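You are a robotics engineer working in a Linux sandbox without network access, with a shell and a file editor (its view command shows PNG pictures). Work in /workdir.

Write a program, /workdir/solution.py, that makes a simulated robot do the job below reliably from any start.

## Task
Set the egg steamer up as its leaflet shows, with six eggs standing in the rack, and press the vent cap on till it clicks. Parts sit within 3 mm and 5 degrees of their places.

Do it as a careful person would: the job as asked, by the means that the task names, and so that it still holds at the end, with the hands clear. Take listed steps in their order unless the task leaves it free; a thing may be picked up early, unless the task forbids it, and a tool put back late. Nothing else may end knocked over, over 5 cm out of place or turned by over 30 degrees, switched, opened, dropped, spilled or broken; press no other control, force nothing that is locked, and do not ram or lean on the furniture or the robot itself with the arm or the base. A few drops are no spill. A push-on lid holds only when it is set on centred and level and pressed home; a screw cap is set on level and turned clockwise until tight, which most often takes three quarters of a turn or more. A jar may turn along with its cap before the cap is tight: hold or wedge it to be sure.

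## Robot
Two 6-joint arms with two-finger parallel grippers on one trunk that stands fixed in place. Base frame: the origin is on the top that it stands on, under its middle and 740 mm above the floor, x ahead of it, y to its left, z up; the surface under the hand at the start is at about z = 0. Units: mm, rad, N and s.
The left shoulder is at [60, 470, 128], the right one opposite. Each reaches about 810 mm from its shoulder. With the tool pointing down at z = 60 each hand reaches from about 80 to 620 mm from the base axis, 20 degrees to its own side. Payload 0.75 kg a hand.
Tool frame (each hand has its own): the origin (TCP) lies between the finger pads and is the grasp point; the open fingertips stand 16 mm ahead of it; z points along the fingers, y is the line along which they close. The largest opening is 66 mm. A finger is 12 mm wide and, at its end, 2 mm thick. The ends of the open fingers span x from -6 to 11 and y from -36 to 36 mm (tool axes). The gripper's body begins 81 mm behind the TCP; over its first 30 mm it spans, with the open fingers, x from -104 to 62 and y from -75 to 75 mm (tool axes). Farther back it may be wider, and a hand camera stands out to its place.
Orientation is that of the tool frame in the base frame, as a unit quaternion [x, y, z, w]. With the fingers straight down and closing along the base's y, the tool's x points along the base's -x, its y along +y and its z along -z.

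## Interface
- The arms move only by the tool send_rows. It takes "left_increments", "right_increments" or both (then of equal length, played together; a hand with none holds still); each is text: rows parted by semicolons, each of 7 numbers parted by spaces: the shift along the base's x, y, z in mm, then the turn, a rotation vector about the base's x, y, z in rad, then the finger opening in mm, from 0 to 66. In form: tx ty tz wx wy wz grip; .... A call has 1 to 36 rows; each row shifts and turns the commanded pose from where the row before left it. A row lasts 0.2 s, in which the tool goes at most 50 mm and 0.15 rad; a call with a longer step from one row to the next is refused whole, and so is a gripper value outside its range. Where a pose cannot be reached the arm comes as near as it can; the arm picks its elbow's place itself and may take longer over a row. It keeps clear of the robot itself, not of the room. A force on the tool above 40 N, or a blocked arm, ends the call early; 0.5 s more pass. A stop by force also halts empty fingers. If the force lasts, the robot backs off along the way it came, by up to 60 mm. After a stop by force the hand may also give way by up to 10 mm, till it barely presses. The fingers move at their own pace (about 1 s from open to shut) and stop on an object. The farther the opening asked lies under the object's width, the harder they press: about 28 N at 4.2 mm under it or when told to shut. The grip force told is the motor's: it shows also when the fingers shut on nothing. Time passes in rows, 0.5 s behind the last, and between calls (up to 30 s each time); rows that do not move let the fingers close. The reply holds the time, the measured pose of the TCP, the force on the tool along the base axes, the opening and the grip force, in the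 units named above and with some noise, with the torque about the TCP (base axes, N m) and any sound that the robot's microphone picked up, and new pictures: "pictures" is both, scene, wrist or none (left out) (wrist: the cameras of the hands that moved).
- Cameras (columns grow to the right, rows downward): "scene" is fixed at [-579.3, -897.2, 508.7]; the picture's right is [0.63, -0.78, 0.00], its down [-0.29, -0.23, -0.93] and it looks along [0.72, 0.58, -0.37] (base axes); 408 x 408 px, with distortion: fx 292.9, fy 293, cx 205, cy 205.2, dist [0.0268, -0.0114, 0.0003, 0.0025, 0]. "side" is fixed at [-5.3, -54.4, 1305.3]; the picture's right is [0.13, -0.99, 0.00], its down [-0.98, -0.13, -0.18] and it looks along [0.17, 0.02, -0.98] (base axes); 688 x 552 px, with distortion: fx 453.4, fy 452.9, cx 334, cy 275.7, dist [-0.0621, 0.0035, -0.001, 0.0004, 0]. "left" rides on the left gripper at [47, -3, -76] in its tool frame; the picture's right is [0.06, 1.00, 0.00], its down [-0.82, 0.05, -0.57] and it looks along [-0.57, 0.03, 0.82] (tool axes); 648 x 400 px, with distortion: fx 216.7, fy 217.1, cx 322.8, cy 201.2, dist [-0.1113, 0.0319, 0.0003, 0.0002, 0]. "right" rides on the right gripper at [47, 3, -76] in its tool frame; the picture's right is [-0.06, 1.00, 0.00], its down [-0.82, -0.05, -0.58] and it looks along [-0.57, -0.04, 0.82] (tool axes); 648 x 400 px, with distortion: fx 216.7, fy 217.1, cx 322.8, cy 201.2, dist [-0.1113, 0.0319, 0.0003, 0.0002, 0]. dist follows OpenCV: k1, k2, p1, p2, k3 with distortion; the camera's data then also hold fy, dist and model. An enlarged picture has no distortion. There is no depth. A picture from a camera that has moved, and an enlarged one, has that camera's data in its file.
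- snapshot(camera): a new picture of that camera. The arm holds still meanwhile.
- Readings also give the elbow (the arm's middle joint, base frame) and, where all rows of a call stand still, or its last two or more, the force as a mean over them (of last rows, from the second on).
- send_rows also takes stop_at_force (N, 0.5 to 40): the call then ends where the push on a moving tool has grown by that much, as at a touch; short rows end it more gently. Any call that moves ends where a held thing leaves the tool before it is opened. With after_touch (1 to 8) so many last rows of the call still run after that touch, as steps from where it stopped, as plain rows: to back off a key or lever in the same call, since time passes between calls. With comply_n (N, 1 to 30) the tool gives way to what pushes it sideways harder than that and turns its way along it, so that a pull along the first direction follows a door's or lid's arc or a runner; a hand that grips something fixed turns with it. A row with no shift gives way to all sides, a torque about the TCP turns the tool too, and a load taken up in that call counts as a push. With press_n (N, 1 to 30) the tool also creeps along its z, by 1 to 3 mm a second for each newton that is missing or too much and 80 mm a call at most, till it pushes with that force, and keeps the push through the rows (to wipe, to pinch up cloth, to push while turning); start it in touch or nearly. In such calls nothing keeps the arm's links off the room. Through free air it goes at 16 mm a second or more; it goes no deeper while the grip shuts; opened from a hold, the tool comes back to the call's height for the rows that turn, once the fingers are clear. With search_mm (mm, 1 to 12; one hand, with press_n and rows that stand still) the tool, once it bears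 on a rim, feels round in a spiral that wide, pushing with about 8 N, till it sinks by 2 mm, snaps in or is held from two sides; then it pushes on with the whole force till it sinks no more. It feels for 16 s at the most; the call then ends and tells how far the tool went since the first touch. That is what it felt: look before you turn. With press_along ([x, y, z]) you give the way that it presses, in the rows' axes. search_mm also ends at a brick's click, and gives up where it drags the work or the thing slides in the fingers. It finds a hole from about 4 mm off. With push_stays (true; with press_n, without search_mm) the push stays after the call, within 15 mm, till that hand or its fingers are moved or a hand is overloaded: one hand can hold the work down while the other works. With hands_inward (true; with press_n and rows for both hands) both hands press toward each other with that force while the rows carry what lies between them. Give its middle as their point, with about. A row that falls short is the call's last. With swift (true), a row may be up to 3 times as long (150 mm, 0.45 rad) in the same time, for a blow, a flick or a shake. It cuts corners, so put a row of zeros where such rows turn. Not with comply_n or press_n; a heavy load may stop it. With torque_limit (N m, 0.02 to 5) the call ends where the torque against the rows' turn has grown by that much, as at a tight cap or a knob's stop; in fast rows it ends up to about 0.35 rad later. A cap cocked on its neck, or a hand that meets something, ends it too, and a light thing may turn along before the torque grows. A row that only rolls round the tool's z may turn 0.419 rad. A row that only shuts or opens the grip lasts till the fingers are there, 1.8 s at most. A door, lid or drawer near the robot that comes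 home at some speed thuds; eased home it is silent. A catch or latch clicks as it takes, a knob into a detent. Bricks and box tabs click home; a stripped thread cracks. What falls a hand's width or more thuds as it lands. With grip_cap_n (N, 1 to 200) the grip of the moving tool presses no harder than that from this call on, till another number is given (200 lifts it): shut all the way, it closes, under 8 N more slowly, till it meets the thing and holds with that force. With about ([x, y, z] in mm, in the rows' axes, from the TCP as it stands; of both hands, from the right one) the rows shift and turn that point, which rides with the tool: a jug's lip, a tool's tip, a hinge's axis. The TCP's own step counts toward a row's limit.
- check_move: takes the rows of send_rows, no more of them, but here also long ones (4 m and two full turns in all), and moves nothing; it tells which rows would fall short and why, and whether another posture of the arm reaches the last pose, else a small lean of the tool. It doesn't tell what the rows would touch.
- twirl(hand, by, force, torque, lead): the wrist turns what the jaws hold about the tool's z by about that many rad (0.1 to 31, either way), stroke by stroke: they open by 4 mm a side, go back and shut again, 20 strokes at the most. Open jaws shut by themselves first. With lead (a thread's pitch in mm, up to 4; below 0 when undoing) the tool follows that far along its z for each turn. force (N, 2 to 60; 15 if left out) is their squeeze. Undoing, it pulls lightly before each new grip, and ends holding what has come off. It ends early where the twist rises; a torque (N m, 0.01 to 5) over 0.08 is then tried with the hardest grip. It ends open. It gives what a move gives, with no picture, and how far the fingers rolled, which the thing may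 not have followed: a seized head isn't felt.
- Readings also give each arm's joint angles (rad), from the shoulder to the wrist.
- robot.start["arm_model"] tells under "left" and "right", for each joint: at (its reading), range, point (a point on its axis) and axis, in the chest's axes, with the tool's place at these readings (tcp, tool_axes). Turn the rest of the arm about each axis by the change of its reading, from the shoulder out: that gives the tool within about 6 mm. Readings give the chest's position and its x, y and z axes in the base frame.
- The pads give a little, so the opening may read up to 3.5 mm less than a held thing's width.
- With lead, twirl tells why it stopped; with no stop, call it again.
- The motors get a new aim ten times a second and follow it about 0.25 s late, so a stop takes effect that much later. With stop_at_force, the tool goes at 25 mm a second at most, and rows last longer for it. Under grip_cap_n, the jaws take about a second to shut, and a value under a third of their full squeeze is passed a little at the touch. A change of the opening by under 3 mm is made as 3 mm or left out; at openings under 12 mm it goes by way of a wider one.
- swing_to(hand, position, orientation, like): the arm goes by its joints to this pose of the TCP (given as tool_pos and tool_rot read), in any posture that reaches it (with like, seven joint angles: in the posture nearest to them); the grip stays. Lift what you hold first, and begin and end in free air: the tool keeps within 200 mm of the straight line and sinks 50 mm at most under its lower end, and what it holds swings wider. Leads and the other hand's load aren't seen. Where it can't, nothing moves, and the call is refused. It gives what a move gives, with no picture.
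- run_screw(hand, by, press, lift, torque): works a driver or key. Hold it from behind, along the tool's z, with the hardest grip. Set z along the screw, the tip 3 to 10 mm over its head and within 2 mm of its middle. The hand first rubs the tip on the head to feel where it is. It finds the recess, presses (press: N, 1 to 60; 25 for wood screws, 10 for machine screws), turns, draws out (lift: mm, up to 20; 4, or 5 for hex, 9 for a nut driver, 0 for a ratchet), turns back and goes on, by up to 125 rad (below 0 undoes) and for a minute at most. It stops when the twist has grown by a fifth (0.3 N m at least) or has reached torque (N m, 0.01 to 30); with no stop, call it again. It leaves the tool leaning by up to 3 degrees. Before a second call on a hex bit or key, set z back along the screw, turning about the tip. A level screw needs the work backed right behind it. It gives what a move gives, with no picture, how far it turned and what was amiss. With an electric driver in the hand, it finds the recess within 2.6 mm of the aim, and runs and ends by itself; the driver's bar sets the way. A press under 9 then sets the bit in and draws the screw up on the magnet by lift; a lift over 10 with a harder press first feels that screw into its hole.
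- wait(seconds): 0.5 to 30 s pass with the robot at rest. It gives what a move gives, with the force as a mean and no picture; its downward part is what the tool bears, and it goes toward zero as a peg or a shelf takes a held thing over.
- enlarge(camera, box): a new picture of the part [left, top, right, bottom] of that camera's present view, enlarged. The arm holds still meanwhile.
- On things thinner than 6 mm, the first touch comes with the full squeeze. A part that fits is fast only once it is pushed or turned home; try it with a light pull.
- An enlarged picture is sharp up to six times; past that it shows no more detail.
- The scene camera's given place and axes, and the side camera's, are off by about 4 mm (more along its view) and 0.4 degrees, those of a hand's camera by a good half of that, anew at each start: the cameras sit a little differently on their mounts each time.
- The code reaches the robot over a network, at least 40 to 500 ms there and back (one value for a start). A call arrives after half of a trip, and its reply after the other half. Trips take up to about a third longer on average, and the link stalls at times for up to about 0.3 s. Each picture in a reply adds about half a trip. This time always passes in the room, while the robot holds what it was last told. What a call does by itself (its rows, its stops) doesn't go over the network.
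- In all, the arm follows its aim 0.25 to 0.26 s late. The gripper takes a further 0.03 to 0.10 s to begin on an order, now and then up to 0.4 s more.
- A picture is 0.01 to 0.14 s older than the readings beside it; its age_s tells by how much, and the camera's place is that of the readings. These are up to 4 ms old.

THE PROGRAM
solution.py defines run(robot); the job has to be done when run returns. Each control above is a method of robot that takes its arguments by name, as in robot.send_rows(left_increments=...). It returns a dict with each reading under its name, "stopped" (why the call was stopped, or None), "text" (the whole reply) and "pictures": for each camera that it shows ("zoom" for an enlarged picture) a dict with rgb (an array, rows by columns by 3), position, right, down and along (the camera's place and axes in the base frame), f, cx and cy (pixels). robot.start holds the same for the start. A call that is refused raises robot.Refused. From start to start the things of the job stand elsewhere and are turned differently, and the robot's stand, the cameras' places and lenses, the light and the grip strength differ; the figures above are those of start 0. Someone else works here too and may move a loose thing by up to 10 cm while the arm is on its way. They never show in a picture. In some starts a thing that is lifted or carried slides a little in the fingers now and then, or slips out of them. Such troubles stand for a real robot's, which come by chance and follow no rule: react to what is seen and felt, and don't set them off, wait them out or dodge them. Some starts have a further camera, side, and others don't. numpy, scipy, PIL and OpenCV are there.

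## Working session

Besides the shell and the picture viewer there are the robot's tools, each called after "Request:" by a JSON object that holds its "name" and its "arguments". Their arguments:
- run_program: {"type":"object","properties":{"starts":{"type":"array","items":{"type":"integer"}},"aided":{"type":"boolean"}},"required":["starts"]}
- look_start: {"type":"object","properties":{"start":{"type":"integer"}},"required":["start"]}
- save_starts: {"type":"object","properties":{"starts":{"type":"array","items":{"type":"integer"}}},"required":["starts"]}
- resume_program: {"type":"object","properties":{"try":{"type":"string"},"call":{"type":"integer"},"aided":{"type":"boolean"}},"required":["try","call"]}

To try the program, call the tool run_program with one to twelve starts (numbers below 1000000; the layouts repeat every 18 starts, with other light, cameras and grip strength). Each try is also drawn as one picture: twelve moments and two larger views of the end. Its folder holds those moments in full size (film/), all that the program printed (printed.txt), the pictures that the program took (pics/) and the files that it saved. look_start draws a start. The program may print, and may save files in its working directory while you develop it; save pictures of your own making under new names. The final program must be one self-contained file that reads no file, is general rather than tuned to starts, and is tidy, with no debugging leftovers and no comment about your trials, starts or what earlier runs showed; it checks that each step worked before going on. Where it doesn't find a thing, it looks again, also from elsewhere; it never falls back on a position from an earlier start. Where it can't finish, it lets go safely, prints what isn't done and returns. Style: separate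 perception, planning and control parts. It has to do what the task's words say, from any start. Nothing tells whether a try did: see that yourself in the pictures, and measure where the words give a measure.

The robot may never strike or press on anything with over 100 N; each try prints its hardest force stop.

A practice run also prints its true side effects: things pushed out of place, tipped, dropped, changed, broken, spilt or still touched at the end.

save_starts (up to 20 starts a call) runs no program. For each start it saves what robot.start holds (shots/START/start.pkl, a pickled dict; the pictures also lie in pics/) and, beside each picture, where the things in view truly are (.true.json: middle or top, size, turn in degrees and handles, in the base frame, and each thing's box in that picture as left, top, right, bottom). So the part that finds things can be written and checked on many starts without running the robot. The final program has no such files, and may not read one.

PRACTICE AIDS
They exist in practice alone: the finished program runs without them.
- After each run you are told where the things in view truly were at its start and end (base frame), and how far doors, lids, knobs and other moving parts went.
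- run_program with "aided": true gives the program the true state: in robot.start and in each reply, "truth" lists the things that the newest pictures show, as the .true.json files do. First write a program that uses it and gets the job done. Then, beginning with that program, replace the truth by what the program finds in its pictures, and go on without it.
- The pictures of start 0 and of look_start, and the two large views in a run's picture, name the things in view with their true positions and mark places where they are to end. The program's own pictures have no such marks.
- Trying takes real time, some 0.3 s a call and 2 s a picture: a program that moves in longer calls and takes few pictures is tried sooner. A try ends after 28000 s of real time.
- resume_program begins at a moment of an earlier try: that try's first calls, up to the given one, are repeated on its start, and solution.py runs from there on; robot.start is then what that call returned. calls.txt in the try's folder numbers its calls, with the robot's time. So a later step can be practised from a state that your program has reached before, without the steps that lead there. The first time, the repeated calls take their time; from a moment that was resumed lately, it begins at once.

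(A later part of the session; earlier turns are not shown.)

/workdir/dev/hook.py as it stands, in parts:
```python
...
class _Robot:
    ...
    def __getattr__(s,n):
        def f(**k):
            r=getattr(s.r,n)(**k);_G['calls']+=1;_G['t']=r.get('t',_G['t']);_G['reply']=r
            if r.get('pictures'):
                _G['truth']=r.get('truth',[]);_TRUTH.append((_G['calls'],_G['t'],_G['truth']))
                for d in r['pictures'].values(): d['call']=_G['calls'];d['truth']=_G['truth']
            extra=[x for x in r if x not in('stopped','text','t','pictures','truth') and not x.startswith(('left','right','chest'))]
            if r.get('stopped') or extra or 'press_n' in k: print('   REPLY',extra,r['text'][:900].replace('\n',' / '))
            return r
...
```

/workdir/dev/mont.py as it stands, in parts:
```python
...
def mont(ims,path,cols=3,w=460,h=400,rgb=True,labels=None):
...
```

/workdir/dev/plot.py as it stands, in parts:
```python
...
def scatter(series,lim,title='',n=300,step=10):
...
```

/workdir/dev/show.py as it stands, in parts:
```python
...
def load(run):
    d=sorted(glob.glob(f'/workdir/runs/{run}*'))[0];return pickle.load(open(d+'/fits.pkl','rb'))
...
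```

Request:
{"name": "run_program", "arguments": {"starts": [0,1,3,7,10,13], "aided": true}}

```text
start 0: the program ran to its end; ended at 783 s after 441 calls; force stops 1, the hardest at 40 N; side effects: none; picture: runs/016_start0/film.png
truly, at the start (base frame, mm): steamer base middle [219.0, -226.0, 26.0], turned 75.0 degrees; water dish middle [253.0, -21.0, 10.0], turned -179.0 degrees; egg rack middle [420.0, 24.0, 17.0], turned -89.0 degrees; clear collar middle [270.0, -458.0, 30.0], turned 4.0 degrees; upper tier middle [443.0, -490.0, 18.0], turned -88.0 degrees; omelette cup middle [454.0, -711.0, 13.0], turned -17.0 degrees; omelette cup middle [307.0, -627.0, 13.0], turned -129.0 degrees; steamer lid middle [448.0, -221.0, 32.0], turned -88.0 degrees; white egg middle [281.0, 254.0, 36.0], turned 0.0 degrees; white egg middle [126.0, 192.0, 28.0], turned 103.0 degrees; white egg middle [483.0, 203.0, 28.0], turned -133.0 degrees; white egg middle [200.0, 77.0, 28.0], turned 175.0 degrees; white egg middle [296.0, 124.0, 28.0], turned 8.0 degrees; white egg middle [129.0, 112.0, 28.0], turned -76.0 degrees; vent cap middle [113.0, -638.0, 8.0], turned 142.0 degrees; funnel middle [425.0, 407.0, 61.0], turned -90.0 degrees
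truly, at the end (base frame, mm): steamer base middle [219.0, -226.0, 26.0], turned 75.0 degrees; water dish middle [216.0, -225.0, 31.0], turned -105.0 degrees; egg rack middle [219.0, -223.0, 60.0], turned 75.0 degrees; clear collar middle [270.0, -458.0, 30.0], turned 4.0 degrees; upper tier middle [443.0, -490.0, 18.0], turned -88.0 degrees; omelette cup middle [454.0, -711.0, 13.0], turned -17.0 degrees; omelette cup middle [307.0, -627.0, 13.0], turned -129.0 degrees; steamer lid middle [448.0, -221.0, 32.0], turned -88.0 degrees; white egg middle [176.0, -273.0, 63.0], turned -30.0 degrees; white egg middle [262.0, -173.0, 63.0], turned -123.0 degrees; white egg middle [190.0, -90.0, 22.0], turned 137.0 degrees; white egg middle [191.0, -216.0, 62.0], turned 43.0 degrees; white egg middle [206.0, -159.0, 63.0], turned 37.0 degrees; white egg middle [247.0, -231.0, 63.0], turned 60.0 degrees; vent cap middle [113.0, -638.0, 8.0], turned 142.0 degrees; whipper base middle [299.0, 700.0, 72.0], turned -90.0 degrees
Trying again, as the right hand was stopped: stopped in row 3 (right hand): the force on the tool passed its limit at 40 N (the readings are from after the stop); the commanded pose is now the measured one.
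Trying again, as the egg rack is not in its place.
Trying again, as the egg is not where it was seen.
Trying again, as no way was found to take the egg.
Trying again, as no way was found to take the egg.
Trying again, as no way was found to take the egg.
Trying again, as no way was found to take the egg.
Trying again, as no way was found to take the egg.
Trying again, as no way was found to take the egg.
Trying again, as no way was found to take the egg.
Trying again, as no way was found to take the egg.
Trying again, as no way was found to take the egg.
Stopped, as the egg could not be set in its place. Not done: egg, clear collar, upper tier, omelette cup, omelette cup, lid, vent cap.
cpu 242 t 783 calls 441

start 1: the program ran to its end; ended at 280 s after 125 calls; force stops 0; side effects: none; picture: runs/016_start1/film.png
truly, at the start (base frame, mm): steamer base middle [237.0, 14.0, 26.0], turned -92.0 degrees; water dish middle [286.0, 246.0, 10.0], turned -92.0 degrees; egg rack middle [425.0, 235.0, 17.0], turned -92.0 degrees; clear collar middle [223.0, -231.0, 30.0], turned -88.0 degrees; upper tier middle [406.0, -229.0, 18.0], turned -78.0 degrees; omelette cup middle [181.0, -395.0, 13.0], turned -82.0 degrees; omelette cup middle [466.0, -451.0, 13.0], turned 142.0 degrees; steamer lid middle [438.0, 12.0, 32.0], turned -78.0 degrees; white egg middle [284.0, 448.0, 36.0], turned 4.0 degrees; white egg middle [38.0, 164.0, 28.0], turned 124.0 degrees; white egg middle [553.0, 410.0, 28.0], turned 1.0 degrees; white egg middle [116.0, 298.0, 28.0], turned -125.0 degrees; white egg middle [348.0, 394.0, 36.0], turned 4.0 degrees; white egg middle [407.0, 399.0, 36.0], turned 4.0 degrees; vent cap middle [360.0, -440.0, 8.0], turned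 -170.0 degrees; steamer leaflet middle [637.0, 4.0, 133.0], turned -90.0 degrees
truly, at the end (base frame, mm): steamer base middle [237.0, 14.0, 26.0], turned -92.0 degrees; water dish middle [238.0, 13.0, 31.0], turned -92.0 degrees; egg rack middle [425.0, 235.0, 17.0], turned -92.0 degrees; clear collar middle [223.0, -231.0, 30.0], turned -88.0 degrees; upper tier middle [406.0, -229.0, 18.0], turned -78.0 degrees; omelette cup middle [181.0, -395.0, 13.0], turned -82.0 degrees; omelette cup middle [466.0, -451.0, 13.0], turned 142.0 degrees; steamer lid middle [438.0, 12.0, 32.0], turned -78.0 degrees; white egg middle [284.0, 448.0, 36.0], turned 4.0 degrees; white egg middle [38.0, 164.0, 28.0], turned 124.0 degrees; white egg middle [553.0, 410.0, 28.0], turned 1.0 degrees; white egg middle [116.0, 298.0, 28.0], turned -125.0 degrees; white egg middle [348.0, 394.0, 36.0], turned 4.0 degrees; white egg middle [407.0, 399.0, 36.0], turned 4.0 degrees; vent cap middle [360.0, -440.0, 8.0], turned -170.0 degrees; whipper bowl middle [280.0, 695.0, 38.0], turned -90.0 degrees
Trying again, as the water dish is not where it was seen.
Trying again, as the water dish is not in its place.
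Trying again, as no way was found to take the water dish.
Trying again, as no way was found to take the water dish.
Trying again, as no way was found to take the water dish.
Trying again, as no way was found to take the water dish.
Trying again, as no way was found to take the water dish.
Trying again, as no way was found to take the water dish.
Trying again, as no way was found to take the water dish.
Stopped, as the water dish could not be set in its place. Not done: water dish, egg rack, egg, egg, egg, egg, egg, egg, clear collar, upper tier, omelette cup, omelette cup, lid, vent cap.
cpu 121 t 280 calls 125

start 3: the program ran to its end; ended at 747 s after 390 calls; force stops 0; side effects: steamer egg1 broken; picture: runs/016_start3/film.png
truly, at the start (base frame, mm): steamer base middle [283.0, 0.0, 26.0], turned -90.0 degrees; water dish middle [260.0, 190.0, 10.0], turned 178.0 degrees; egg rack middle [446.0, 257.0, 17.0], turned -91.0 degrees; clear collar middle [248.0, -240.0, 30.0], turned 74.0 degrees; upper tier middle [434.0, -246.0, 18.0], turned -89.0 degrees; omelette cup middle [107.0, -337.0, 13.0], turned 95.0 degrees; omelette cup middle [313.0, -444.0, 13.0], turned 70.0 degrees; steamer lid middle [455.0, 0.0, 32.0], turned -90.0 degrees; white egg middle [295.0, 464.0, 36.0], turned 2.0 degrees; white egg middle [354.0, 466.0, 36.0], turned 2.0 degrees; white egg middle [529.0, 426.0, 28.0], turned -26.0 degrees; white egg middle [279.0, 294.0, 28.0], turned 87.0 degrees; white egg middle [105.0, 274.0, 28.0], turned -37.0 degrees; white egg middle [201.0, 298.0, 28.0], turned -159.0 degrees; vent cap middle [300.0, -523.0, 8.0], turned -33.0 degrees; steamer leaflet middle [639.0, 0.0, 133.0], turned -90.0 degrees
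truly, at the end (base frame, mm): steamer base middle [283.0, 0.0, 26.0], turned -90.0 degrees; water dish middle [284.0, 0.0, 31.0], turned -90.0 degrees; egg rack middle [285.0, -4.0, 60.0], turned -90.0 degrees; clear collar middle [248.0, -240.0, 30.0], turned 74.0 degrees; upper tier middle [434.0, -246.0, 18.0], turned -89.0 degrees; omelette cup middle [107.0, -337.0, 13.0], turned 95.0 degrees; omelette cup middle [313.0, -444.0, 13.0], turned 70.0 degrees; steamer lid middle [456.0, 0.0, 32.0], turned -90.0 degrees; white egg middle [256.0, -63.0, 61.0], turned 0.0 degrees; white egg middle [-8551.0, 1647.0, -60740.0], turned 27.0 degrees; white egg middle [382.0, 45.0, 45.0], turned 1.0 degrees; white egg middle [314.0, -3.0, 62.0], turned 122.0 degrees; white egg middle [314.0, -63.0, 62.0], turned 89.0 degrees; white egg middle [256.0, -4.0, 61.0], turned 180.0 degrees; vent cap middle [300.0, -523.0, 8.0], turned -33.0 degrees
Trying again, as the water dish is not where it was seen.
Trying again, as the egg rack is not in its place.
Trying again, as the egg rack is not in its place.
Trying again, as the left hand was stopped: stopped in row 7 (left hand): the held thing left the tool; the commanded pose is now the measured one.
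Trying again, as the egg is no longer held.
Trying again, as the left hand was stopped: stopped in row 5 (left hand): the held thing left the tool; the commanded pose is now the measured one.
Trying again, as the left hand was stopped: stopped in row 5 (left hand): the held thing left the tool; the commanded pose is now the measured one.
Trying again, as the egg does not stand as was thought.
Trying again, as no way was found to take the egg.
Trying again, as the right hand was stopped: stopped in row 7 (right hand): the held thing left the tool; the commanded pose is now the measured one.
Trying again, as the right hand was stopped: stopped in row 5 (right hand): the held thing left the tool; the commanded pose is now the measured one.
Stopped, as the egg could not be set in its place. Not done: egg, egg, egg, clear collar, upper tier, omelette cup, omelette cup, lid, vent cap.
cpu 166 t 747 calls 390

start 7: the program ran to its end; ended at 779 s after 368 calls; force stops 0; side effects: steamer egg2 broken; picture: runs/016_start7/film.png
truly, at the start (base frame, mm): steamer base middle [173.0, -60.0, 26.0], turned -104.0 degrees; water dish middle [268.0, 175.0, 10.0], turned -89.0 degrees; egg rack middle [425.0, 185.0, 17.0], turned -92.0 degrees; clear collar middle [166.0, -309.0, 30.0], turned 161.0 degrees; upper tier middle [404.0, -302.0, 18.0], turned -86.0 degrees; omelette cup middle [204.0, -486.0, 13.0], turned 121.0 degrees; omelette cup middle [430.0, -504.0, 13.0], turned 48.0 degrees; steamer lid middle [409.0, -59.0, 32.0], turned 106.0 degrees; white egg middle [131.0, 341.0, 28.0], turned 69.0 degrees; white egg middle [569.0, 316.0, 28.0], turned 87.0 degrees; white egg middle [399.0, 404.0, 36.0], turned 0.0 degrees; white egg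 middle [117.0, 181.0, 28.0], turned -17.0 degrees; white egg middle [340.0, 346.0, 36.0], turned 0.0 degrees; white egg middle [600.0, 229.0, 28.0], turned -117.0 degrees; vent cap middle [642.0, -415.0, 8.0], turned -108.0 degrees; steamer leaflet middle [639.0, -50.0, 133.0], turned -90.0 degrees
truly, at the end (base frame, mm): steamer base middle [173.0, -60.0, 26.0], turned -104.0 degrees; water dish middle [176.0, -60.0, 31.0], turned 75.0 degrees; egg rack middle [175.0, -59.0, 60.0], turned -105.0 degrees; clear collar middle [166.0, -309.0, 30.0], turned 161.0 degrees; upper tier middle [404.0, -302.0, 18.0], turned -86.0 degrees; omelette cup middle [204.0, -486.0, 13.0], turned 121.0 degrees; omelette cup middle [430.0, -504.0, 13.0], turned 48.0 degrees; steamer lid middle [409.0, -59.0, 32.0], turned 106.0 degrees; white egg middle [147.0, -51.0, 63.0], turned 84.0 degrees; white egg middle [131.0, -109.0, 63.0], turned -3.0 degrees; white egg middle [-8551.0, 2597.0, -60740.0], turned 10.0 degrees; white egg middle [203.0, -66.0, 61.0], turned -15.0 degrees; white egg middle [187.0, -123.0, 62.0], turned 165.0 degrees; white egg middle [567.0, 269.0, 21.0], turned -120.0 degrees; vent cap middle [642.0, -415.0, 8.0], turned -108.0 degrees; whipper base middle [298.0, 850.0, 72.0], turned -90.0 degrees
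Trying again, as the left hand was stopped: stopped in row 8 (left hand): the held thing left the tool; the commanded pose is now the measured one.
Trying again, as the egg is not where it was seen.
Trying again, as the fingers did not close on the egg as they should.
Trying again, as the fingers did not close on the egg as they should.
Trying again, as the egg is not where it was seen.
Trying again, as the fingers did not close on the egg as they should.
Trying again, as the egg does not stand as was thought.
Trying again, as no way was found to take the egg.
Trying again, as the fingers did not close on the egg as they should.
Trying again, as the egg is not where it was seen.
Stopped, as the egg could not be set in its place. Not done: egg, egg, clear collar, upper tier, omelette cup, omelette cup, lid, vent cap.
cpu 191 t 779 calls 368

start 10: the program ran to its end; ended at 1039 s after 652 calls; force stops 0; side effects: none; picture: runs/016_start10/film.png
truly, at the start (base frame, mm): steamer base middle [243.0, 9.0, 26.0], turned 176.0 degrees; water dish middle [177.0, 214.0, 10.0], turned 87.0 degrees; egg rack middle [377.0, 225.0, 17.0], turned -103.0 degrees; clear collar middle [178.0, -212.0, 30.0], turned 1.0 degrees; upper tier middle [500.0, -364.0, 18.0], turned -20.0 degrees; omelette cup middle [277.0, -339.0, 13.0], turned -57.0 degrees; omelette cup middle [278.0, -483.0, 13.0], turned -52.0 degrees; steamer lid middle [450.0, -69.0, 32.0], turned -90.0 degrees; white egg middle [290.0, 443.0, 36.0], turned -2.0 degrees; white egg middle [349.0, 441.0, 36.0], turned -2.0 degrees; white egg middle [98.0, 327.0, 22.0], turned 41.0 degrees; white egg middle [287.0, 385.0, 36.0], turned -2.0 degrees; white egg middle [175.0, 394.0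, 28.0], turned 15.0 degrees; white egg middle [414.0, 524.0, 28.0], turned -94.0 degrees; vent cap middle [202.0, -430.0, 8.0], turned 99.0 degrees; wooden egg stand middle [348.0, 412.0, 11.0], turned -2.0 degrees
truly, at the end (base frame, mm): steamer base middle [243.0, 9.0, 26.0], turned 176.0 degrees; water dish middle [241.0, 7.0, 31.0], turned 176.0 degrees; egg rack middle [241.0, 8.0, 60.0], turned -4.0 degrees; clear collar middle [242.0, 8.0, 75.0], turned -4.0 degrees; upper tier middle [242.0, 7.0, 115.0], turned -4.0 degrees; omelette cup middle [195.0, -263.0, 13.0], turned 80.0 degrees; omelette cup middle [288.0, 2.0, 117.0], turned -142.0 degrees; steamer lid middle [450.0, -69.0, 32.0], turned -90.0 degrees; white egg middle [302.0, 32.0, 63.0], turned -52.0 degrees; white egg middle [298.0, -26.0, 63.0], turned -112.0 degrees; white egg middle [180.0, -17.0, 63.0], turned -168.0 degrees; white egg middle [244.0, 37.0, 63.0], turned -22.0 degrees; white egg middle [239.0, -21.0, 61.0], turned -34.0 degrees; white egg middle [185.0, 41.0, 63.0], turned -113.0 degrees; vent cap middle [202.0, -430.0, 8.0], turned 99.0 degrees; whipper bowl middle [280.0, 695.0, 38.0], turned -90.0 degrees
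Trying again, as the egg rack is not in its place.
Trying again, as the upper tier is not in its place.
Trying again, as the omelette cup is no longer held.
Trying again, as the omelette cup is not in its place.
Trying again, as the omelette cup is not in its place.
Trying again, as the omelette cup is not in its place.
Trying again, as the omelette cup is not in its place.
Trying again, as the omelette cup is not in its place.
Trying again, as no way was found to take the omelette cup.
Trying again, as the omelette cup is not where it was seen.
Trying again, as the omelette cup is no longer held.
Stopped, as the omelette cup could not be set in its place. Not done: omelette cup, omelette cup, lid, vent cap.
cpu 259 t 1039 calls 652

start 13: the program ran to its end; ended at 1179 s after 701 calls; force stops 0; side effects: steamer cup0 is still touched; steamer cup1 is still touched; picture: runs/016_start13/film.png
truly, at the start (base frame, mm): steamer base middle [190.0, -130.0, 26.0], turned 3.0 degrees; water dish middle [145.0, 66.0, 10.0], turned 85.0 degrees; egg rack middle [429.0, 118.0, 17.0], turned -88.0 degrees; clear collar middle [239.0, -366.0, 30.0], turned -89.0 degrees; upper tier middle [451.0, -372.0, 18.0], turned -101.0 degrees; omelette cup middle [132.0, -598.0, 13.0], turned 0.0 degrees; omelette cup middle [296.0, -555.0, 13.0], turned 11.0 degrees; steamer lid middle [421.0, -100.0, 32.0], turned -99.0 degrees; white egg middle [281.0, 354.0, 36.0], turned 0.0 degrees; white egg middle [554.0, 292.0, 28.0], turned -156.0 degrees; white egg middle [307.0, 220.0, 28.0], turned -129.0 degrees; white egg middle [235.0, 205.0, 28.0], turned 159.0 degrees; white egg middle [108.0, 215.0, 28.0], turned 131.0 degrees; white egg middle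 [399.0, 296.0, 36.0], turned 0.0 degrees; vent cap middle [373.0, -521.0, 8.0], turned -150.0 degrees; steamer leaflet middle [641.0, -30.0, 133.0], turned -91.0 degrees
truly, at the end (base frame, mm): steamer base middle [189.0, -130.0, 26.0], turned 3.0 degrees; water dish middle [190.0, -128.0, 31.0], turned 3.0 degrees; egg rack middle [189.0, -128.0, 60.0], turned 2.0 degrees; clear collar middle [189.0, -128.0, 73.0], turned 2.0 degrees; upper tier middle [188.0, -127.0, 114.0], turned 2.0 degrees; omelette cup middle [35.0, -780.0, 229.0], turned -24.0 degrees; omelette cup middle [33.0, -799.0, 217.0], turned -151.0 degrees; steamer lid middle [421.0, -100.0, 32.0], turned -99.0 degrees; white egg middle [131.0, -159.0, 61.0], turned 92.0 degrees; white egg middle [129.0, -101.0, 61.0], turned 92.0 degrees; white egg middle [190.0, -157.0, 61.0], turned 62.0 degrees; white egg middle [188.0, -99.0, 61.0], turned 32.0 degrees; white egg middle [247.0, -96.0, 61.0], turned 92.0 degrees; white egg middle [249.0, -154.0, 62.0], turned -33.0 degrees; vent cap middle [373.0, -521.0, 8.0], turned -150.0 degrees; whipper base middle [299.0, 800.0, 72.0], turned -90.0 degrees
Trying again, as the egg rack is not where it was seen.
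Trying again, as the upper tier is not in its place.
Trying again, as the upper tier is not in its place.
Trying again, as the omelette cup is not in its place.
Trying again, as the omelette cup is not in its place.
Trying again, as the omelette cup is not in its place.
Trying again, as the fingers did not close on the omelette cup as they should.
Trying again, as the omelette cup is not where it was seen.
Trying again, as the omelette cup is not in its place.
Trying again, as no way was found to take the omelette cup.
Stopped, as no omelette cup was found. Not done: omelette cup, omelette cup, lid, vent cap.
cpu 266 t 1179 calls 701
```

```bash
cd /workdir && head -150 runs/016_start1/dev.txt | cut -c1-190
```

```text
   3|  11    REPLY ['1.84 times; it has an f, cx and cy of its own'] 1.84 times; it has an f, cx and cy of its own
   4|  11    REPLY ['1.71 times; it has an f, cx and cy of its own'] 1.71 times; it has an f, cx and cy of its own
   5|  11    REPLY ['1.58 times; it has an f, cx and cy of its own'] 1.58 times; it has an f, cx and cy of its own
   6|  11    REPLY ['1.60 times; it has an f, cx and cy of its own'] 1.60 times; it has an f, cx and cy of its own
   6|  11     sighting #3 upper tier 0.81 [ 418. -232.    0.] lean 0 | err [12.1 -2.7 -0.5] lean 0 true tilt 0 yawerr 0.0
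   6|  11     sighting #3 upper tier 0.39 [ 247. -254.    0.] lean 0 | err [-159.1  -25.2   -0.5] lean 0 true tilt 0 yawerr -12.0
   6|  11     sighting #3 upper tier 0.30 [238.   4.   0.] lean 0 | err [-167.5  232.9   -0.5] lean 0 true tilt 0 yawerr -13.3
   6|  11       #3 side upper tier sc 0.86 wk 0.77 seen 1.00 [-0.1  0.1  2.2] [ 0.  -0.1  0. ]
   6|  11          -> upper tier  | err [ 6.8 -3.6 -0.5] lean 0 true tilt 0 yawerr 0.0
   6|  11     sighting #4 steamer base 0.63 [244.  10.   0.] lean 0 | err [ 9.5 -3.9 -0.5] lean 0 true tilt 0 yawerr 0.5
   6|  11     sighting #3 steamer base 0.35 [ 235. -235.    0.] lean 0 | err [  -0.  -248.5   -0.5] lean 0 true tilt 0 yawerr 3.8
   6|  11     sighting #4 steamer base 0.31 [274. 226.   0.] lean 0 | err [ 38.7 211.5  -0.5] lean 0 true tilt 0 yawerr 0.5
   6|  11       #4 side steamer base sc 0.70 wk 0.57 seen 1.00 [-0.1  0.1 -1.5] [-0.1  0.1 -0. ]
   6|  11          -> steamer base  | err [10.8 -0.7 -0.5] lean 0 true tilt 0 yawerr 0.5
   6|  11     sighting #6 egg rack 0.77 [432. 235.   0.] lean 0 | err [7.5 0.4 0. ] lean 0 true tilt 0 yawerr 0.3
   6|  11     sighting #5 egg rack 0.48 [356. 424.   0.] lean 0 | err [-68.7 189.2   0. ] lean 0 true tilt 0 yawerr -83.1
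   6|  11     sighting #6 egg rack 0.43 [460. 205.   0.] lean 0 | err [ 35.5 -29.6   0. ] lean 0 true tilt 0 yawerr -89.5
   6|  11       #6 side egg rack sc 0.79 wk 0.75 seen 0.98 [ 0.1 -0.  -2.3] [-0.1  0.1 -0. ]
   6|  11          -> egg rack  | err [ 9.3  3.7 -0.1] lean 0 true tilt 0 yawerr 0.2
   6|  11     sighting #4 lid 0.71 [447.  16.   0.] lean 0 | err [ 9.2  3.8 -0.5] lean 0 true tilt 0 yawerr 0.2
   6|  11     sighting #3 lid 0.33 [ 242. -244.    0.] lean 0 | err [-195.7 -256.1   -0.5] lean 0 true tilt 0 yawerr -10.9
   6|  11       #4 side lid sc 0.74 wk 0.69 seen 0.93 [ 0. -0.  1.] [-0.  -0.1  0. ]
   6|  11          -> lid  | err [ 7.1  4.2 -0.4] lean 0 true tilt 0 yawerr 0.2
   6|  11     sighting #3 clear collar 0.77 [ 230. -227.    0.] lean 0 | err [6.9 3.7 0. ] lean 0 true tilt 0 yawerr 0.0
   6|  11     sighting #4 clear collar 0.43 [280. 233.   0.] lean 0 | err [ 56.5 464.3   0. ] lean 0 true tilt 0 yawerr -3.5
   6|  11     sighting #4 clear collar 0.38 [281. 267.   0.] lean 0 | err [ 57.8 498.4   0. ] lean 0 true tilt 0 yawerr -3.5
   6|  11     sighting #3 clear collar 0.33 [  59. -436.    0.] lean 0 | err [-164.3 -205.2    0. ] lean 0 true tilt 0 yawerr 1.6
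   6|  11       #3 side clear collar sc 0.82 wk 0.74 seen 0.76 [0.  0.  1.6] [-0.1 -0.1  0. ]
   6|  11          -> clear collar  | err [6.9 6.4 0.1] lean 0 true tilt 0 yawerr -0.0
   6|  11     sighting #4 water dish 0.70 [291. 253.   0.] lean 0 | err [ 5.1  6.8 -0.5] lean 0 true tilt 0 yawerr 0.3
   6|  11     sighting #6 water dish 0.38 [592. 777.   0.] lean 0 | err [305.7 530.9  -0.5] lean 0 true tilt 0 yawerr 2.1
   6|  11     sighting #4 water dish 0.32 [594.  25.   0.] lean 0 | err [ 308.3 -221.2   -0.5] lean 0 true tilt 0 yawerr 1.9
   6|  11       #4 side water dish sc 0.73 wk 0.68 seen 0.91 [ 0.  -0.   1.2] [ 0.  -0.1 -0. ]
   6|  11          -> water dish  | err [ 4.8  5.  -0.4] lean 0 true tilt 0 yawerr 0.2
   7|  11    REPLY ['7.55 times; it has an f, cx and cy of its own'] 7.55 times; it has an f, cx and cy of its own
   8|  11    REPLY ['7.71 times; it has an f, cx and cy of its own'] 7.71 times; it has an f, cx and cy of its own
   8|  11     sighting #7 omelette cup 0.88 [ 188. -390.    0.] lean 0 | err [6.5 5.1 0. ] lean 0 true tilt 0 yawerr 0.0
   8|  11     sighting #8 omelette cup 0.85 [ 473. -445.    0.] lean 0 | err [6.6 5.9 0. ] lean 0 true tilt 0 yawerr 0.0
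   8|  11       #7 side omelette cup sc 0.90 wk 0.86 seen 1.00 [ 0.  -0.   0.8] [-0.1 -0.   0. ]
   8|  11          -> omelette cup  | err [6.6 6.4 0.1] lean 0 true tilt 0 yawerr 0.0
   8|  11       #8 side omelette cup sc 0.88 wk 0.82 seen 1.00 [-0.2  1.6  0.4] [-0. -0.  0.]
   8|  11          -> omelette cup  | err [5.5 8.4 0.1] lean 0 true tilt 0 yawerr 0.0
   9|  11    REPLY ['7.97 times; it has an f, cx and cy of its own'] 7.97 times; it has an f, cx and cy of its own
  10|  11    REPLY ['7.97 times; it has an f, cx and cy of its own'] 7.97 times; it has an f, cx and cy of its own
  11|  11    REPLY ['7.87 times; it has an f, cx and cy of its own'] 7.87 times; it has an f, cx and cy of its own
  12|  11    REPLY ['7.93 times; it has an f, cx and cy of its own'] 7.93 times; it has an f, cx and cy of its own
  13|  11    REPLY ['7.98 times; it has an f, cx and cy of its own'] 7.98 times; it has an f, cx and cy of its own
  14|  11    REPLY ['7.84 times; it has an f, cx and cy of its own'] 7.84 times; it has an f, cx and cy of its own
  15|  11    REPLY ['7.66 times; it has an f, cx and cy of its own'] 7.66 times; it has an f, cx and cy of its own
  16|  11    REPLY ['7.70 times; it has an f, cx and cy of its own'] 7.70 times; it has an f, cx and cy of its own
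  17|  11    REPLY ['7.99 times; it has an f, cx and cy of its own'] 7.99 times; it has an f, cx and cy of its own
  17|  11     sighting #13 egg 0.96 [556. 418.  26.] lean 0 | err [3.2 7.5 0. ] lean 0 true tilt 0 yawerr 0.0
  17|  11     sighting #14 egg 0.95 [120. 304.  26.] lean 0 | err [3.5 5.7 0. ] lean 0 true tilt 0 yawerr 0.0
  17|  11     sighting #11 egg 0.95 [ 42. 170.  26.] lean 0 | err [4.3 5.8 0. ] lean 0 true tilt 0 yawerr 0.0
  17|  11     sighting #10 egg 0.94 [411. 406.  26.] lean 0 | err [ 4.2  6.9 -8. ] lean 0 true tilt 0 yawerr 0.0
  17|  11     sighting #12 egg 0.94 [289. 454.  26.] lean 0 | err [ 5.   6.1 -8. ] lean 0 true tilt 0 yawerr 0.0
  17|  11     sighting #9 egg 0.94 [352. 401.  26.] lean 0 | err [ 4.5  7.1 -8. ] lean 0 true tilt 0 yawerr 0.0
  17|  11     sighting #15 egg 0.39 [451. 758.  22.] lean 89 | err [166.5 307.1 -14.5] lean 89 true tilt 0 yawerr 0.0
  17|  11     sighting #16 egg 0.39 [447. 678.  22.] lean 80 | err [ 40.6 281.1 -14.1] lean 80 true tilt 0 yawerr 0.0
  17|  11     sighting #17 egg 0.33 [ 16. -25.  22.] lean 61 | err [ -23.  -186.9   -5.3] lean 61 true tilt 0 yawerr 0.0
  17|  11       #13 side egg sc 0.98 wk 0.94 seen 1.00 [-0.1 -0.   0. ] [ 0.  -0.1 -0. ]
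  17|  11          -> egg  | err [3.  7.5 0.1] lean 0 true tilt 0 yawerr 0.0
  17|  11       #14 side egg sc 0.97 wk 0.92 seen 1.00 [-0.1 -0.   1.5] [ 0.  0. -0.]
  17|  11          -> egg  | err [3.8 5.4 1.2] lean 0 true tilt 0 yawerr 0.0
  17|  11       #11 side egg sc 0.97 wk 0.92 seen 1.00 [ 0.2 -0.3  1.7] [0. 0. 0.]
  17|  11          -> egg  | err [4.9 5.3 1.4] lean 0 true tilt 0 yawerr 0.0
  17|  11       #10 side egg sc 0.97 wk 0.93 seen 1.00 [ 0.5 -0.5  5.2] [ 0.   0.2 -0. ]
  17|  11          -> egg  | err [ 5.1  5.4 -3.7] lean 0 true tilt 0 yawerr 0.0
  17|  11       #12 side egg sc 0.97 wk 0.93 seen 1.00 [ 0.8 -1.5  4.3] [ 0.   0.1 -0.1]
  17|  11          -> egg  | err [ 6.2  3.9 -4.3] lean 0 true tilt 0 yawerr 0.0
  17|  11       #9 side egg sc 0.97 wk 0.93 seen 1.00 [ 1.1 -2.2  3.9] [ 0.1  0.1 -0.1]
  17|  11          -> egg  | err [ 5.8  4.3 -4.7] lean 0 true tilt 0 yawerr 0.0
  18|  11    REPLY ['8.60 times; it has an f, cx and cy of its own'] 8.60 times; it has an f, cx and cy of its own
  18|  11     sighting #18 vent cap 0.58 [ 366. -433.    0.] lean 0 | err [5.9 6.9 0. ] lean 0 true tilt 0 yawerr 0.0
  20|  72    REPLY ['taken'] taken
  20|  72       #20 left upper tier sc 0.72 wk 0.64 seen 0.96 [ 0.9 -0.1 -0. ] [ 0.2 -0.1  0.2]
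  20|  72          -> upper tier  | err [ 4.   0.4 -0.5] lean 0 true tilt 0 yawerr 0.0
  20|  72       #20 left steamer base sc 0.63 wk 0.58 seen 0.96 [-0.4 -0.5 -1.4] [-0.1 -0.2  0.1]
  20|  72          -> steamer base  | err [ 6.   0.9 -0.7] lean 0 true tilt 0 yawerr 0.4
  20|  72       #20 left egg rack sc 0.69 wk 0.66 seen 0.96 [0.2 0.9 0.3] [-0.   0.1 -0.1]
  20|  72          -> egg rack  | err [ 2.3  2.4 -0.2] lean 0 true tilt 0 yawerr 0.2
  20|  72       #20 left clear collar sc 0.67 wk 0.56 seen 0.53 [-0.3 -0.  -0. ] [ 0.1 -0.   0. ]
  20|  72          -> clear collar  | err [3.2 2.2 0.1] lean 0 true tilt 0 yawerr 0.1
  20|  72       #20 left water dish sc 0.59 wk 0.51 seen 0.64 [ 0.2 -0.3  0.3] [ 0.1 -0.1 -0. ]
  20|  72          -> water dish  | err [ 1.2  1.5 -0.4] lean 0 true tilt 0 yawerr 0.2
  22|  76    REPLY ['taken'] taken
  22|  76       #22 left upper tier sc 0.57 wk 0.46 seen 0.94 [0.2 0.2 0.2] [ 0.1 -0.  -0. ]
  22|  76          -> upper tier  | err [ 2.6  2.2 -0.4] lean 0 true tilt 0 yawerr -0.0
  22|  76       #22 left steamer base sc 0.56 wk 0.52 seen 1.00 [-0.4 -0.2 -0.3] [-0.  -0.   0.1]
  22|  76          -> steamer base  | err [ 4.6  0.8 -0.9] lean 0 true tilt 0 yawerr 0.5
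  22|  76       #22 left lid sc 0.57 wk 0.53 seen 0.75 [-0.1  0.1  0.2] [-0.1 -0.1  0. ]
  22|  76          -> lid  | err [ 0.1  2.3 -0.4] lean 0 true tilt 0 yawerr 0.3
  22|  76       #22 left clear collar sc 0.61 wk 0.54 seen 0.80 [-0.1 -0.  -0.2] [ 0.1 -0.   0.1]
  22|  76          -> clear collar  | err [0.8 1.7 0.2] lean 0 true tilt 0 yawerr 0.2
  22|  76       #22 left water dish sc 0.72 wk 0.66 seen 0.73 [-0.3  0.3 -1. ] [-0.1 -0.   0.1]
  22|  76          -> water dish  | err [-1.1  1.  -0.7] lean 0 true tilt 0 yawerr 0.3
  23|  76    REPLY ['4.46 times; it has an f, cx and cy of its own'] 4.46 times; it has an f, cx and cy of its own
  25|  81    REPLY ['taken'] taken
  25|  81       #25 left steamer base sc 0.65 wk 0.59 seen 0.79 [ 0.  -0.4 -0.5] [-0.  -0.1  0. ]
  25|  81          -> steamer base  | err [ 3.7  0.3 -0.7] lean 0 true tilt 0 yawerr 0.5
  25|  81       #25 left egg rack sc 0.75 wk 0.69 seen 0.88 [-0.6  0.6 -0.5] [-0.   0.1  0.1]
  25|  81          -> egg rack  | err [-1.6  1.9 -0.4] lean 0 true tilt 0 yawerr 0.2
  25|  81       #25 left lid sc 0.58 wk 0.53 seen 0.79 [0.1 0.  0. ] [0.  0.  0.1]
  25|  81          -> lid  | err [-1.3  2.1 -0.3] lean 0 true tilt 0 yawerr 0.4
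  27|  84    REPLY ['taken'] taken
  27|  84       #27 left steamer base sc 0.68 wk 0.58 seen 0.67 [ 0.3  0.1 -0.7] [ 0.  -0.2 -0. ]
  27|  84          -> steamer base  | err [ 2.6  0.  -0.7] lean 0 true tilt 0 yawerr 0.5
  27|  84       #27 left egg rack sc 0.74 wk 0.69 seen 0.98 [-0.3 -0.4 -0.7] [-0.   0.1  0. ]
  27|  84          -> egg rack  | err [-1.8  1.4 -0.4] lean 0 true tilt 0 yawerr 0.2
  27|  84       #27 left water dish sc 0.58 wk 0.51 seen 0.56 [ 0.6  0.2 -0.7] [-0.  -0.  -0.1]
  27|  84          -> water dish  | err [-2.9  1.1 -1. ] lean 0 true tilt 0 yawerr 0.2
  27|  84     sighting #27 vent cap 0.30 [434. 582.   0.] lean 0 | err [  73.7 1022.5    0. ] lean 0 true tilt 0 yawerr 0.0
  29|  88    REPLY ['taken'] taken
  29|  88       #29 left water dish sc 0.65 wk 0.60 seen 0.94 [-0.6  0.5 -0.3] [-0.   0.1  0. ]
  29|  88          -> water dish  | err [-3.5  1.3 -1. ] lean 0 true tilt 0 yawerr 0.3
  31|  93    REPLY ['taken'] taken
  32|  93    REPLY ['4.86 times; it has an f, cx and cy of its own'] 4.86 times; it has an f, cx and cy of its own
  34|  97    REPLY ['taken'] taken
  36| 100    REPLY ['taken'] taken
  37| 100    REPLY ['4.68 times; it has an f, cx and cy of its own'] 4.68 times; it has an f, cx and cy of its own
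  37| 100     sighting #37 vent cap 0.37 [495. 508.   0.] lean 0 | err [134.8 948.4   0. ] lean 0 true tilt 0 yawerr 0.0
  40| 111    REPLY ['taken'] taken
  40| 111       #40 right upper tier sc 0.84 wk 0.75 seen 1.00 [-0.1  0.1 -0.6] [ 0.1  0.  -0.1]
  40| 111          -> upper tier  | err [-1.6 -0.  -0.6] lean 0 true tilt 0 yawerr -0.1
  40| 111       #40 right steamer base sc 0.42 wk 0.33 seen 0.91 [-0.  -0.2 -0.9] [-0.1 -0.1  0. ]
  40| 111       #40 right egg rack sc 0.35 wk 0.31 seen 0.96 [0.7 0.4 3.1] [ 0.2  0.1 -0.1]
  40| 111       #40 right lid sc 0.53 wk 0.31 seen 0.57 [ 0.3 -0.7 -1.2] [-0.  -0.2  0.1]
  40| 111          -> lid  | err [-3.1  0.8 -0.5] lean 0 true tilt 0 yawerr 0.3
  40| 111       #40 right water dish sc 0.67 wk 0.59 seen 0.93 [-0.8 -0.3  0.2] [ 0.  -0.   0.1]
  40| 111          -> water dish  | err [-3.7  0.3 -1. ] lean 0 true tilt 0 yawerr 0.2
  42| 116    REPLY ['taken'] taken
  42| 116       #42 right steamer base sc 0.36 wk 0.24 seen 0.98 [-2.1  0.2 -0.2] [-0. -0.  0.]
  42| 116       #42 right egg rack sc 0.27 wk 0.21 seen 0.95 [2.1 0.6 5.1] [ 0.3 -0.2 -0.1]
  42| 116       #42 right lid sc 0.57 wk 0.41 seen 0.76 [-0.1  0.2  0.6] [ 0.2 -0.1 -0.1]
  42| 116          -> lid  | err [-4.4 -0.3 -0.4] lean 0 true tilt 0 yawerr 0.1
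  42| 116       #42 right clear collar sc 0.63 wk 0.56 seen 0.71 [-1.1  0.1  2.8] [-0.2  0.2 -0. ]
  42| 116          -> clear collar  | err [-5.7 -0.1  0.6] lean 0 true tilt 0 yawerr -0.1
  42| 116       #42 right water dish sc 0.60 wk 0.39 seen 0.81 [ 0.4 -0.1 -0.1] [ 0.1 -0.1 -0. ]
  42| 116          -> water dish  | err [-4.7 -0.8 -1.1] lean 0 true tilt 0 yawerr -0.1
  43| 116    REPLY ['4.69 times; it has an f, cx and cy of its own'] 4.69 times; it has an f, cx and cy of its own
  43| 116     sighting #43 vent cap 0.51 [ 352. -439.    0.] lean 0 | err [-8.   1.1  0. ] lean 0 true tilt 0 yawerr 0.0
  45| 121    REPLY ['taken'] taken
  45| 121       #45 right upper tier sc 0.83 wk 0.78 seen 0.87 [0.5 0.  0. ] [-0.1 -0.1 -0. ]
  45| 121          -> upper tier  | err [-4.3 -1.  -0.5] lean 0 true tilt 0 yawerr -0.4
  45| 121       #45 right steamer base sc 0.50 wk 0.46 seen 0.87 [-0.4  0.1  1.1] [0.1 0.1 0.1]
  45| 121          -> steamer base  | err [-0.3 -1.2 -0.5] lean 0 true tilt 0 yawerr 0.2
  45| 121       #45 right lid sc 0.65 wk 0.60 seen 0.67 [ 0.1 -0.   0.1] [-0.   0.1  0. ]
  45| 121          -> lid  | err [-4.2 -0.3 -0.5] lean 0 true tilt 0 yawerr 0.1
  47| 124    REPLY ['taken'] taken
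  47| 124       #47 right upper tier sc 0.85 wk 0.82 seen 0.98 [-0.5  0.   0.4] [-0.1  0.  -0.1]
```

```bash
cd /workdir && sed -i "s/            if r.get('stopped') or extra or 'press_n' in k: print/            if n=='send_rows' and (r.get('stopped') or extra or 'press_n' in k): print/" dev/hook.py && cat > dev/lg <<'EOF'
#!/bin/bash
# lg run from to [regex]: compact log between call numbers
f=$(ls -d /workdir/runs/$1 | head -1)/dev.txt
awk -F'|' -v a=$2 -v b=$3 '$1>=a && $1<=b' $f | grep -v "REPLY \['\(taken\|[0-9.]* times\)" | grep -E "${4:-.}" | sed -E 's/ +/ /g; s/\[ /[/g; s/ \]/]/g; s/true tilt/tt/; s/yawerr/ye/; s/omelette //; s/steamer //; s/water //; s/clear //; s/upper //; s/egg rack/rack/; s/\| *[0-9]+ / /; s/-0\.( |\])/0\1/g; s/\.( |\])/\1/g' | cut -c1-${W:-170}
EOF
chmod +x dev/lg; dev/lg 016_start1 47 125 | grep -v "sighting.* 0.[34]" | grep -E "dish|PLAN|OFF|SEATED|Trying|settle|fingers|cap" | head -90
```

```text
 47 #47 right dish sc 0.68 wk 0.62 seen 0.59 [0.6 0 1.2] [0.3 0 0]
 47 -> dish | err [-4.3 -0.3 -1.2] lean 0 tt 0 ye 0.0
 48 sighting #48 vent cap 0.65 [355 -440 0] lean 0 | err [-4.9 0.1 0] lean 0 tt 0 ye 0.0
 51 sighting #51 vent cap 0.66 [356 -440 0] lean 0 | err [-4.3 -0.1 0] lean 0 tt 0 ye 0.0
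 51 #51 right vent cap sc 0.72 wk 0.59 seen 0.81 [0 0 -0.9] [0.1 0 0]
 51 -> vent cap | err [-4.2 -0.2 -0.2] lean 0 tt 0 ye 0.0
 51 PLAN dish [282 245 -1] left cost 13.9 tilt 0.24 
 54 #54 left dish sc 0.66 wk 0.60 seen 0.72 [-0.1 0.1 0.2] [0 0 0]
 54 -> dish | err [-4.3 -0.8 -1.2] lean 0 tt 0 ye -0.0
 56 #56 left dish sc 0.60 wk 0.51 seen 1.00 [0.1 -0.1 0.2] [0.1 0 0]
 56 -> dish | err [-4.1 -1 -1.2] lean 0 tt 0 ye -0.0
 58 #58 left dish sc 0.62 wk 0.56 seen 0.60 [-0.1 0.1 0.4] [0 0.1 0]
 58 -> dish | err [-4.1 -1 -1.1] lean 0 tt 0 ye -0.0
 60 #60 left dish sc 0.70 wk 0.54 seen 0.77 [0.5 -0.2 0.6] [0 0 0.1]
 60 #60 left dish wide sc 0.70 wk 0.55 seen 0.77 [0.6 -0.2 0.8] [0.1 -0.2 0]
 60 -> dish | err [-3.8 -1.1 -1.1] lean 0 tt 0 ye 0.0
 61 fingers (14,) 14.4 0.0
 63 settle 2.5/4.0 calls 2 left 1.9 [-4 2.6 -0.2] [0.3 1 -0.4] F [-5.2, 3.4, 1.7]
 64 #64 left dish sc 0.67 wk 0.42 seen 0.48 [0 0.3 -0.2] [0 0 -0.1]
 64 #64 left dish wide sc 0.67 wk 0.43 seen 0.48 [-0.4 -0.9 -0.7] [0.1 0.5 -0.1]
 64 Trying again, as the dish is not where it was seen.
 69 sighting #68 dish 0.73 [283 245 0] lean 0 | err [-3.3 -1.1 -0.5] lean 0 tt 0 ye 0.1
 69 #68 left dish sc 0.79 wk 0.69 seen 1.00 [0 0 0.1] [0 0 0]
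 69 -> dish | err [-3.2 -1.1 -0.4] lean 0 tt 0 ye 0.1
 69 PLAN dish [283 245 0] left cost 10.9 tilt 0.24 
 71 #71 left dish sc 0.71 wk 0.53 seen 0.75 [0.3 0.1 0] [0 -0.1 0.2]
 71 #71 left dish wide sc 0.72 wk 0.53 seen 0.75 [0.4 0.1 0.3] [0.1 -0.4 0.2]
 71 -> dish | err [-3.2 -1 -0.4] lean 0 tt 0 ye 0.3
 72 fingers (14,) 14.4 0.2
 73 settle 2.5/4.0 calls 1 left 0.8 [-1.7 1.1 -0.2] [0 0.4 -0.3] F [2.6, -1.2, 4.0]
 74 #74 left dish sc 0.65 wk 0.41 seen 0.50 [-0.4 0.1 -0.5] [0 -0.1 -0.1]
 74 #74 left dish wide sc 0.63 wk 0.39 seen 0.50 [-0.2 -1.3 -0.2] [0.1 -0.4 -0.2]
 74 -> dish | err [-3.5 -0.9 -0.5] lean 0 tt 0 ye 0.2
 77 settle 1.0/1.2 calls 3 left 0.8 [0.5 -0.7 0.4] [-0.1 -0.4 -0.2] F [2.0, -1.7, -5.1]
 78 fingers (0, 200) 1.6 32.8
 80 #80 left dish held sc 0.72 wk 0.58 seen 0.34 [1.1 -0.1 -2.4] [-0.1 -1.5 -0.2]
 80 #80 left dish held wide sc 0.74 wk 0.59 seen 0.33 [0.8 -1.4 -2.8] [0 -1.1 -0.2]
 80 -> dish | err [-4.3 -1.5 -0.8] lean 1 tt 2 ye -0.3
 82 #82 left dish held sc 0.65 wk 0.54 seen 0.34 [-0.1 -0.2 -0.3] [-0.1 0 0]
 82 #82 left dish held wide sc 0.69 wk 0.34 seen 0.30 [8.3 0.3 3.2] [0.4 3.1 -0.4]
 82 -> dish | err [-4.1 -1.1 -0.8] lean 1 tt 1 ye -0.2
 84 settle 2.0/3.0 calls 2 left 2.0 [-1 -0.4 -6] [0.4 0.3 0.4] F [2.6, -4.2, -5.8]
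 85 #85 left dish held sc 0.63 wk 0.51 seen 0.34 [-0.1 -0.2 -0.2] [0.1 0 0]
 85 #85 left dish held wide sc 0.61 wk 0.36 seen 0.31 [8.2 1.8 2.8] [1.3 3.6 -1.3]
 85 -> dish | err [-4.2 -2.3 -2] lean 1 tt 1 ye 0.3
 89 settle 0.6/2.0 calls 4 left 3.2 [1.6 -1 3.2] [0.1 -0.2 0] F [0.5, -1.1, -4.6]
 90 #90 left dish held sc 0.62 wk 0.49 seen 0.34 [0 -0.2 0] [0 0 0]
 90 #90 left dish held wide sc 0.63 wk 0.36 seen 0.30 [7 0 2.5] [-0.1 3 0.3]
 90 -> dish | err [-4.6 -1.8 -1.6] lean 0 tt 1 ye -0.2
 93 settle 0.5/2.0 calls 3 left 4.0 [-0.5 -2 2.4] [0 0.1 0] F [0.2, -0.2, -6.1]
 94 settle 0.6/1.0 calls 1 left 0.9 [0.4 -0.4 -0.8] [0.4 0 -0.3] F [0.5, -0.6, 1.3]
 95 fingers (13,) 13.4 0.1
 98 #98 left dish sc 0.69 wk 0.62 seen 0.74 [-0.2 0.7 2.5] [0.4 -0.2 0.1]
 98 #98 left dish wide sc 0.64 wk 0.42 seen 0.75 [-0.2 -1.1 2.7] [1.2 -0.9 0.2]
 98 -> dish | err [-3.1 -0.3 1.9] lean 0 tt 0 ye 0.2
 98 OFF dish [0.7 0.2 2.2] lean 0.5 yaw 0.0
 98 Trying again, as the dish is not in its place.
 99 Trying again, as no way was found to take the dish.
 103 #103 left dish sc 0.69 wk 0.57 seen 1.00 [0 0 0.4] [0 0 0]
 103 -> dish | err [-3.5 -2.2 -0.1] lean 0 tt 0 ye 0.3
 103 Trying again, as no way was found to take the dish.
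 107 #107 left dish sc 0.70 wk 0.58 seen 1.00 [0 0 -0.1] [0 0 0]
 107 -> dish | err [-3.9 -1 -0.5] lean 0 tt 0 ye 0.2
 107 Trying again, as no way was found to take the dish.
 111 #111 left dish sc 0.70 wk 0.59 seen 1.00 [0 0 -0.1] [0 0 0]
 111 -> dish | err [-3.7 -1.3 -0.4] lean 0 tt 0 ye 0.3
 111 Trying again, as no way was found to take the dish.
 115 #115 left dish sc 0.69 wk 0.58 seen 1.00 [0 0 0.2] [0 0 0]
 115 -> dish | err [-3.5 -1.7 -0.3] lean 0 tt 0 ye 0.3
 115 Trying again, as no way was found to take the dish.
 119 #119 left dish sc 0.70 wk 0.57 seen 1.00 [0 0 0.1] [0 0 0]
 119 -> dish | err [-4.1 -0.9 -0.4] lean 0 tt 0 ye 0.3
 119 Trying again, as no way was found to take the dish.
 123 #123 left dish sc 0.70 wk 0.58 seen 1.00 [0 0 0] [0 0 0]
 123 -> dish | err [-3.7 -1 -0.4] lean 0 tt 0 ye 0.3
 123 Trying again, as no way was found to take the dish.
 124 Stopped, as the dish could not be set in its place Not done: water dish, rack, egg, egg, egg, egg, egg, egg, collar, tier, cup, omelette cup, lid, vent cap.
```

```bash
cd /workdir && cat dev/plot.py && cat > tmp/m2.py <<'EOF'
import pickle,numpy as np,sys,glob;sys.path.insert(0,'/workdir/dev')
from plot import *;from mont import mont
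np.set_printoptions(suppress=True,precision=1,linewidth=200)
ims=[]
for r in sys.argv[1:]:
  M=[m for f in glob.glob(f'/workdir/runs/{r}*/moves.pkl') for m in pickle.load(open(f,'rb'))]
  for j in range(5):
    S=[[],[],[],[]]
    for m in M:
        S[(m['h']=='right')+2*(np.linalg.norm(m['way'][:3])>15)].append(((m['c']-m['q0'])[j]*1e3,(m['c']-m['q'])[j]*1e3))
    lim=50 if j in(1,2) else 20
    S=[np.clip(np.array(s),-lim*.97,lim*.97).T for s in S if len(s)]
    ims.append(scatter(S,lim,'%s j%d slack after vs before'%(r[4:],j)))
mont(ims,'/workdir/tmp/m0.png',5,380,380)
EOF
python3 tmp/m2.py 016_start10 016_start13 016_start7
```

```text
import cv2,numpy as np
def scatter(series,lim,title='',n=300,step=10):
    im=np.full((n,n,3),255,np.uint8);f=lambda x,y:(int(n/2+x/lim*n/2),int(n/2-y/lim*n/2))
    for g in np.arange(-(lim//step)*step,lim+1,step):
        c=(120,)*3 if g==0 else (225,)*3;cv2.line(im,f(g,-lim),f(g,lim),c);cv2.line(im,f(-lim,g),f(lim,g),c)
    cv2.line(im,f(-lim,-lim),f(lim,lim),(200,200,200))
    for (X,Y),c in zip(series,[(0,0,255),(255,0,0),(0,160,0)]):
        for x,y in zip(X,Y): cv2.circle(im,f(x,y),2,c,-1)
    cv2.putText(im,title,(4,14),0,.45,(0,0,0));return im
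```

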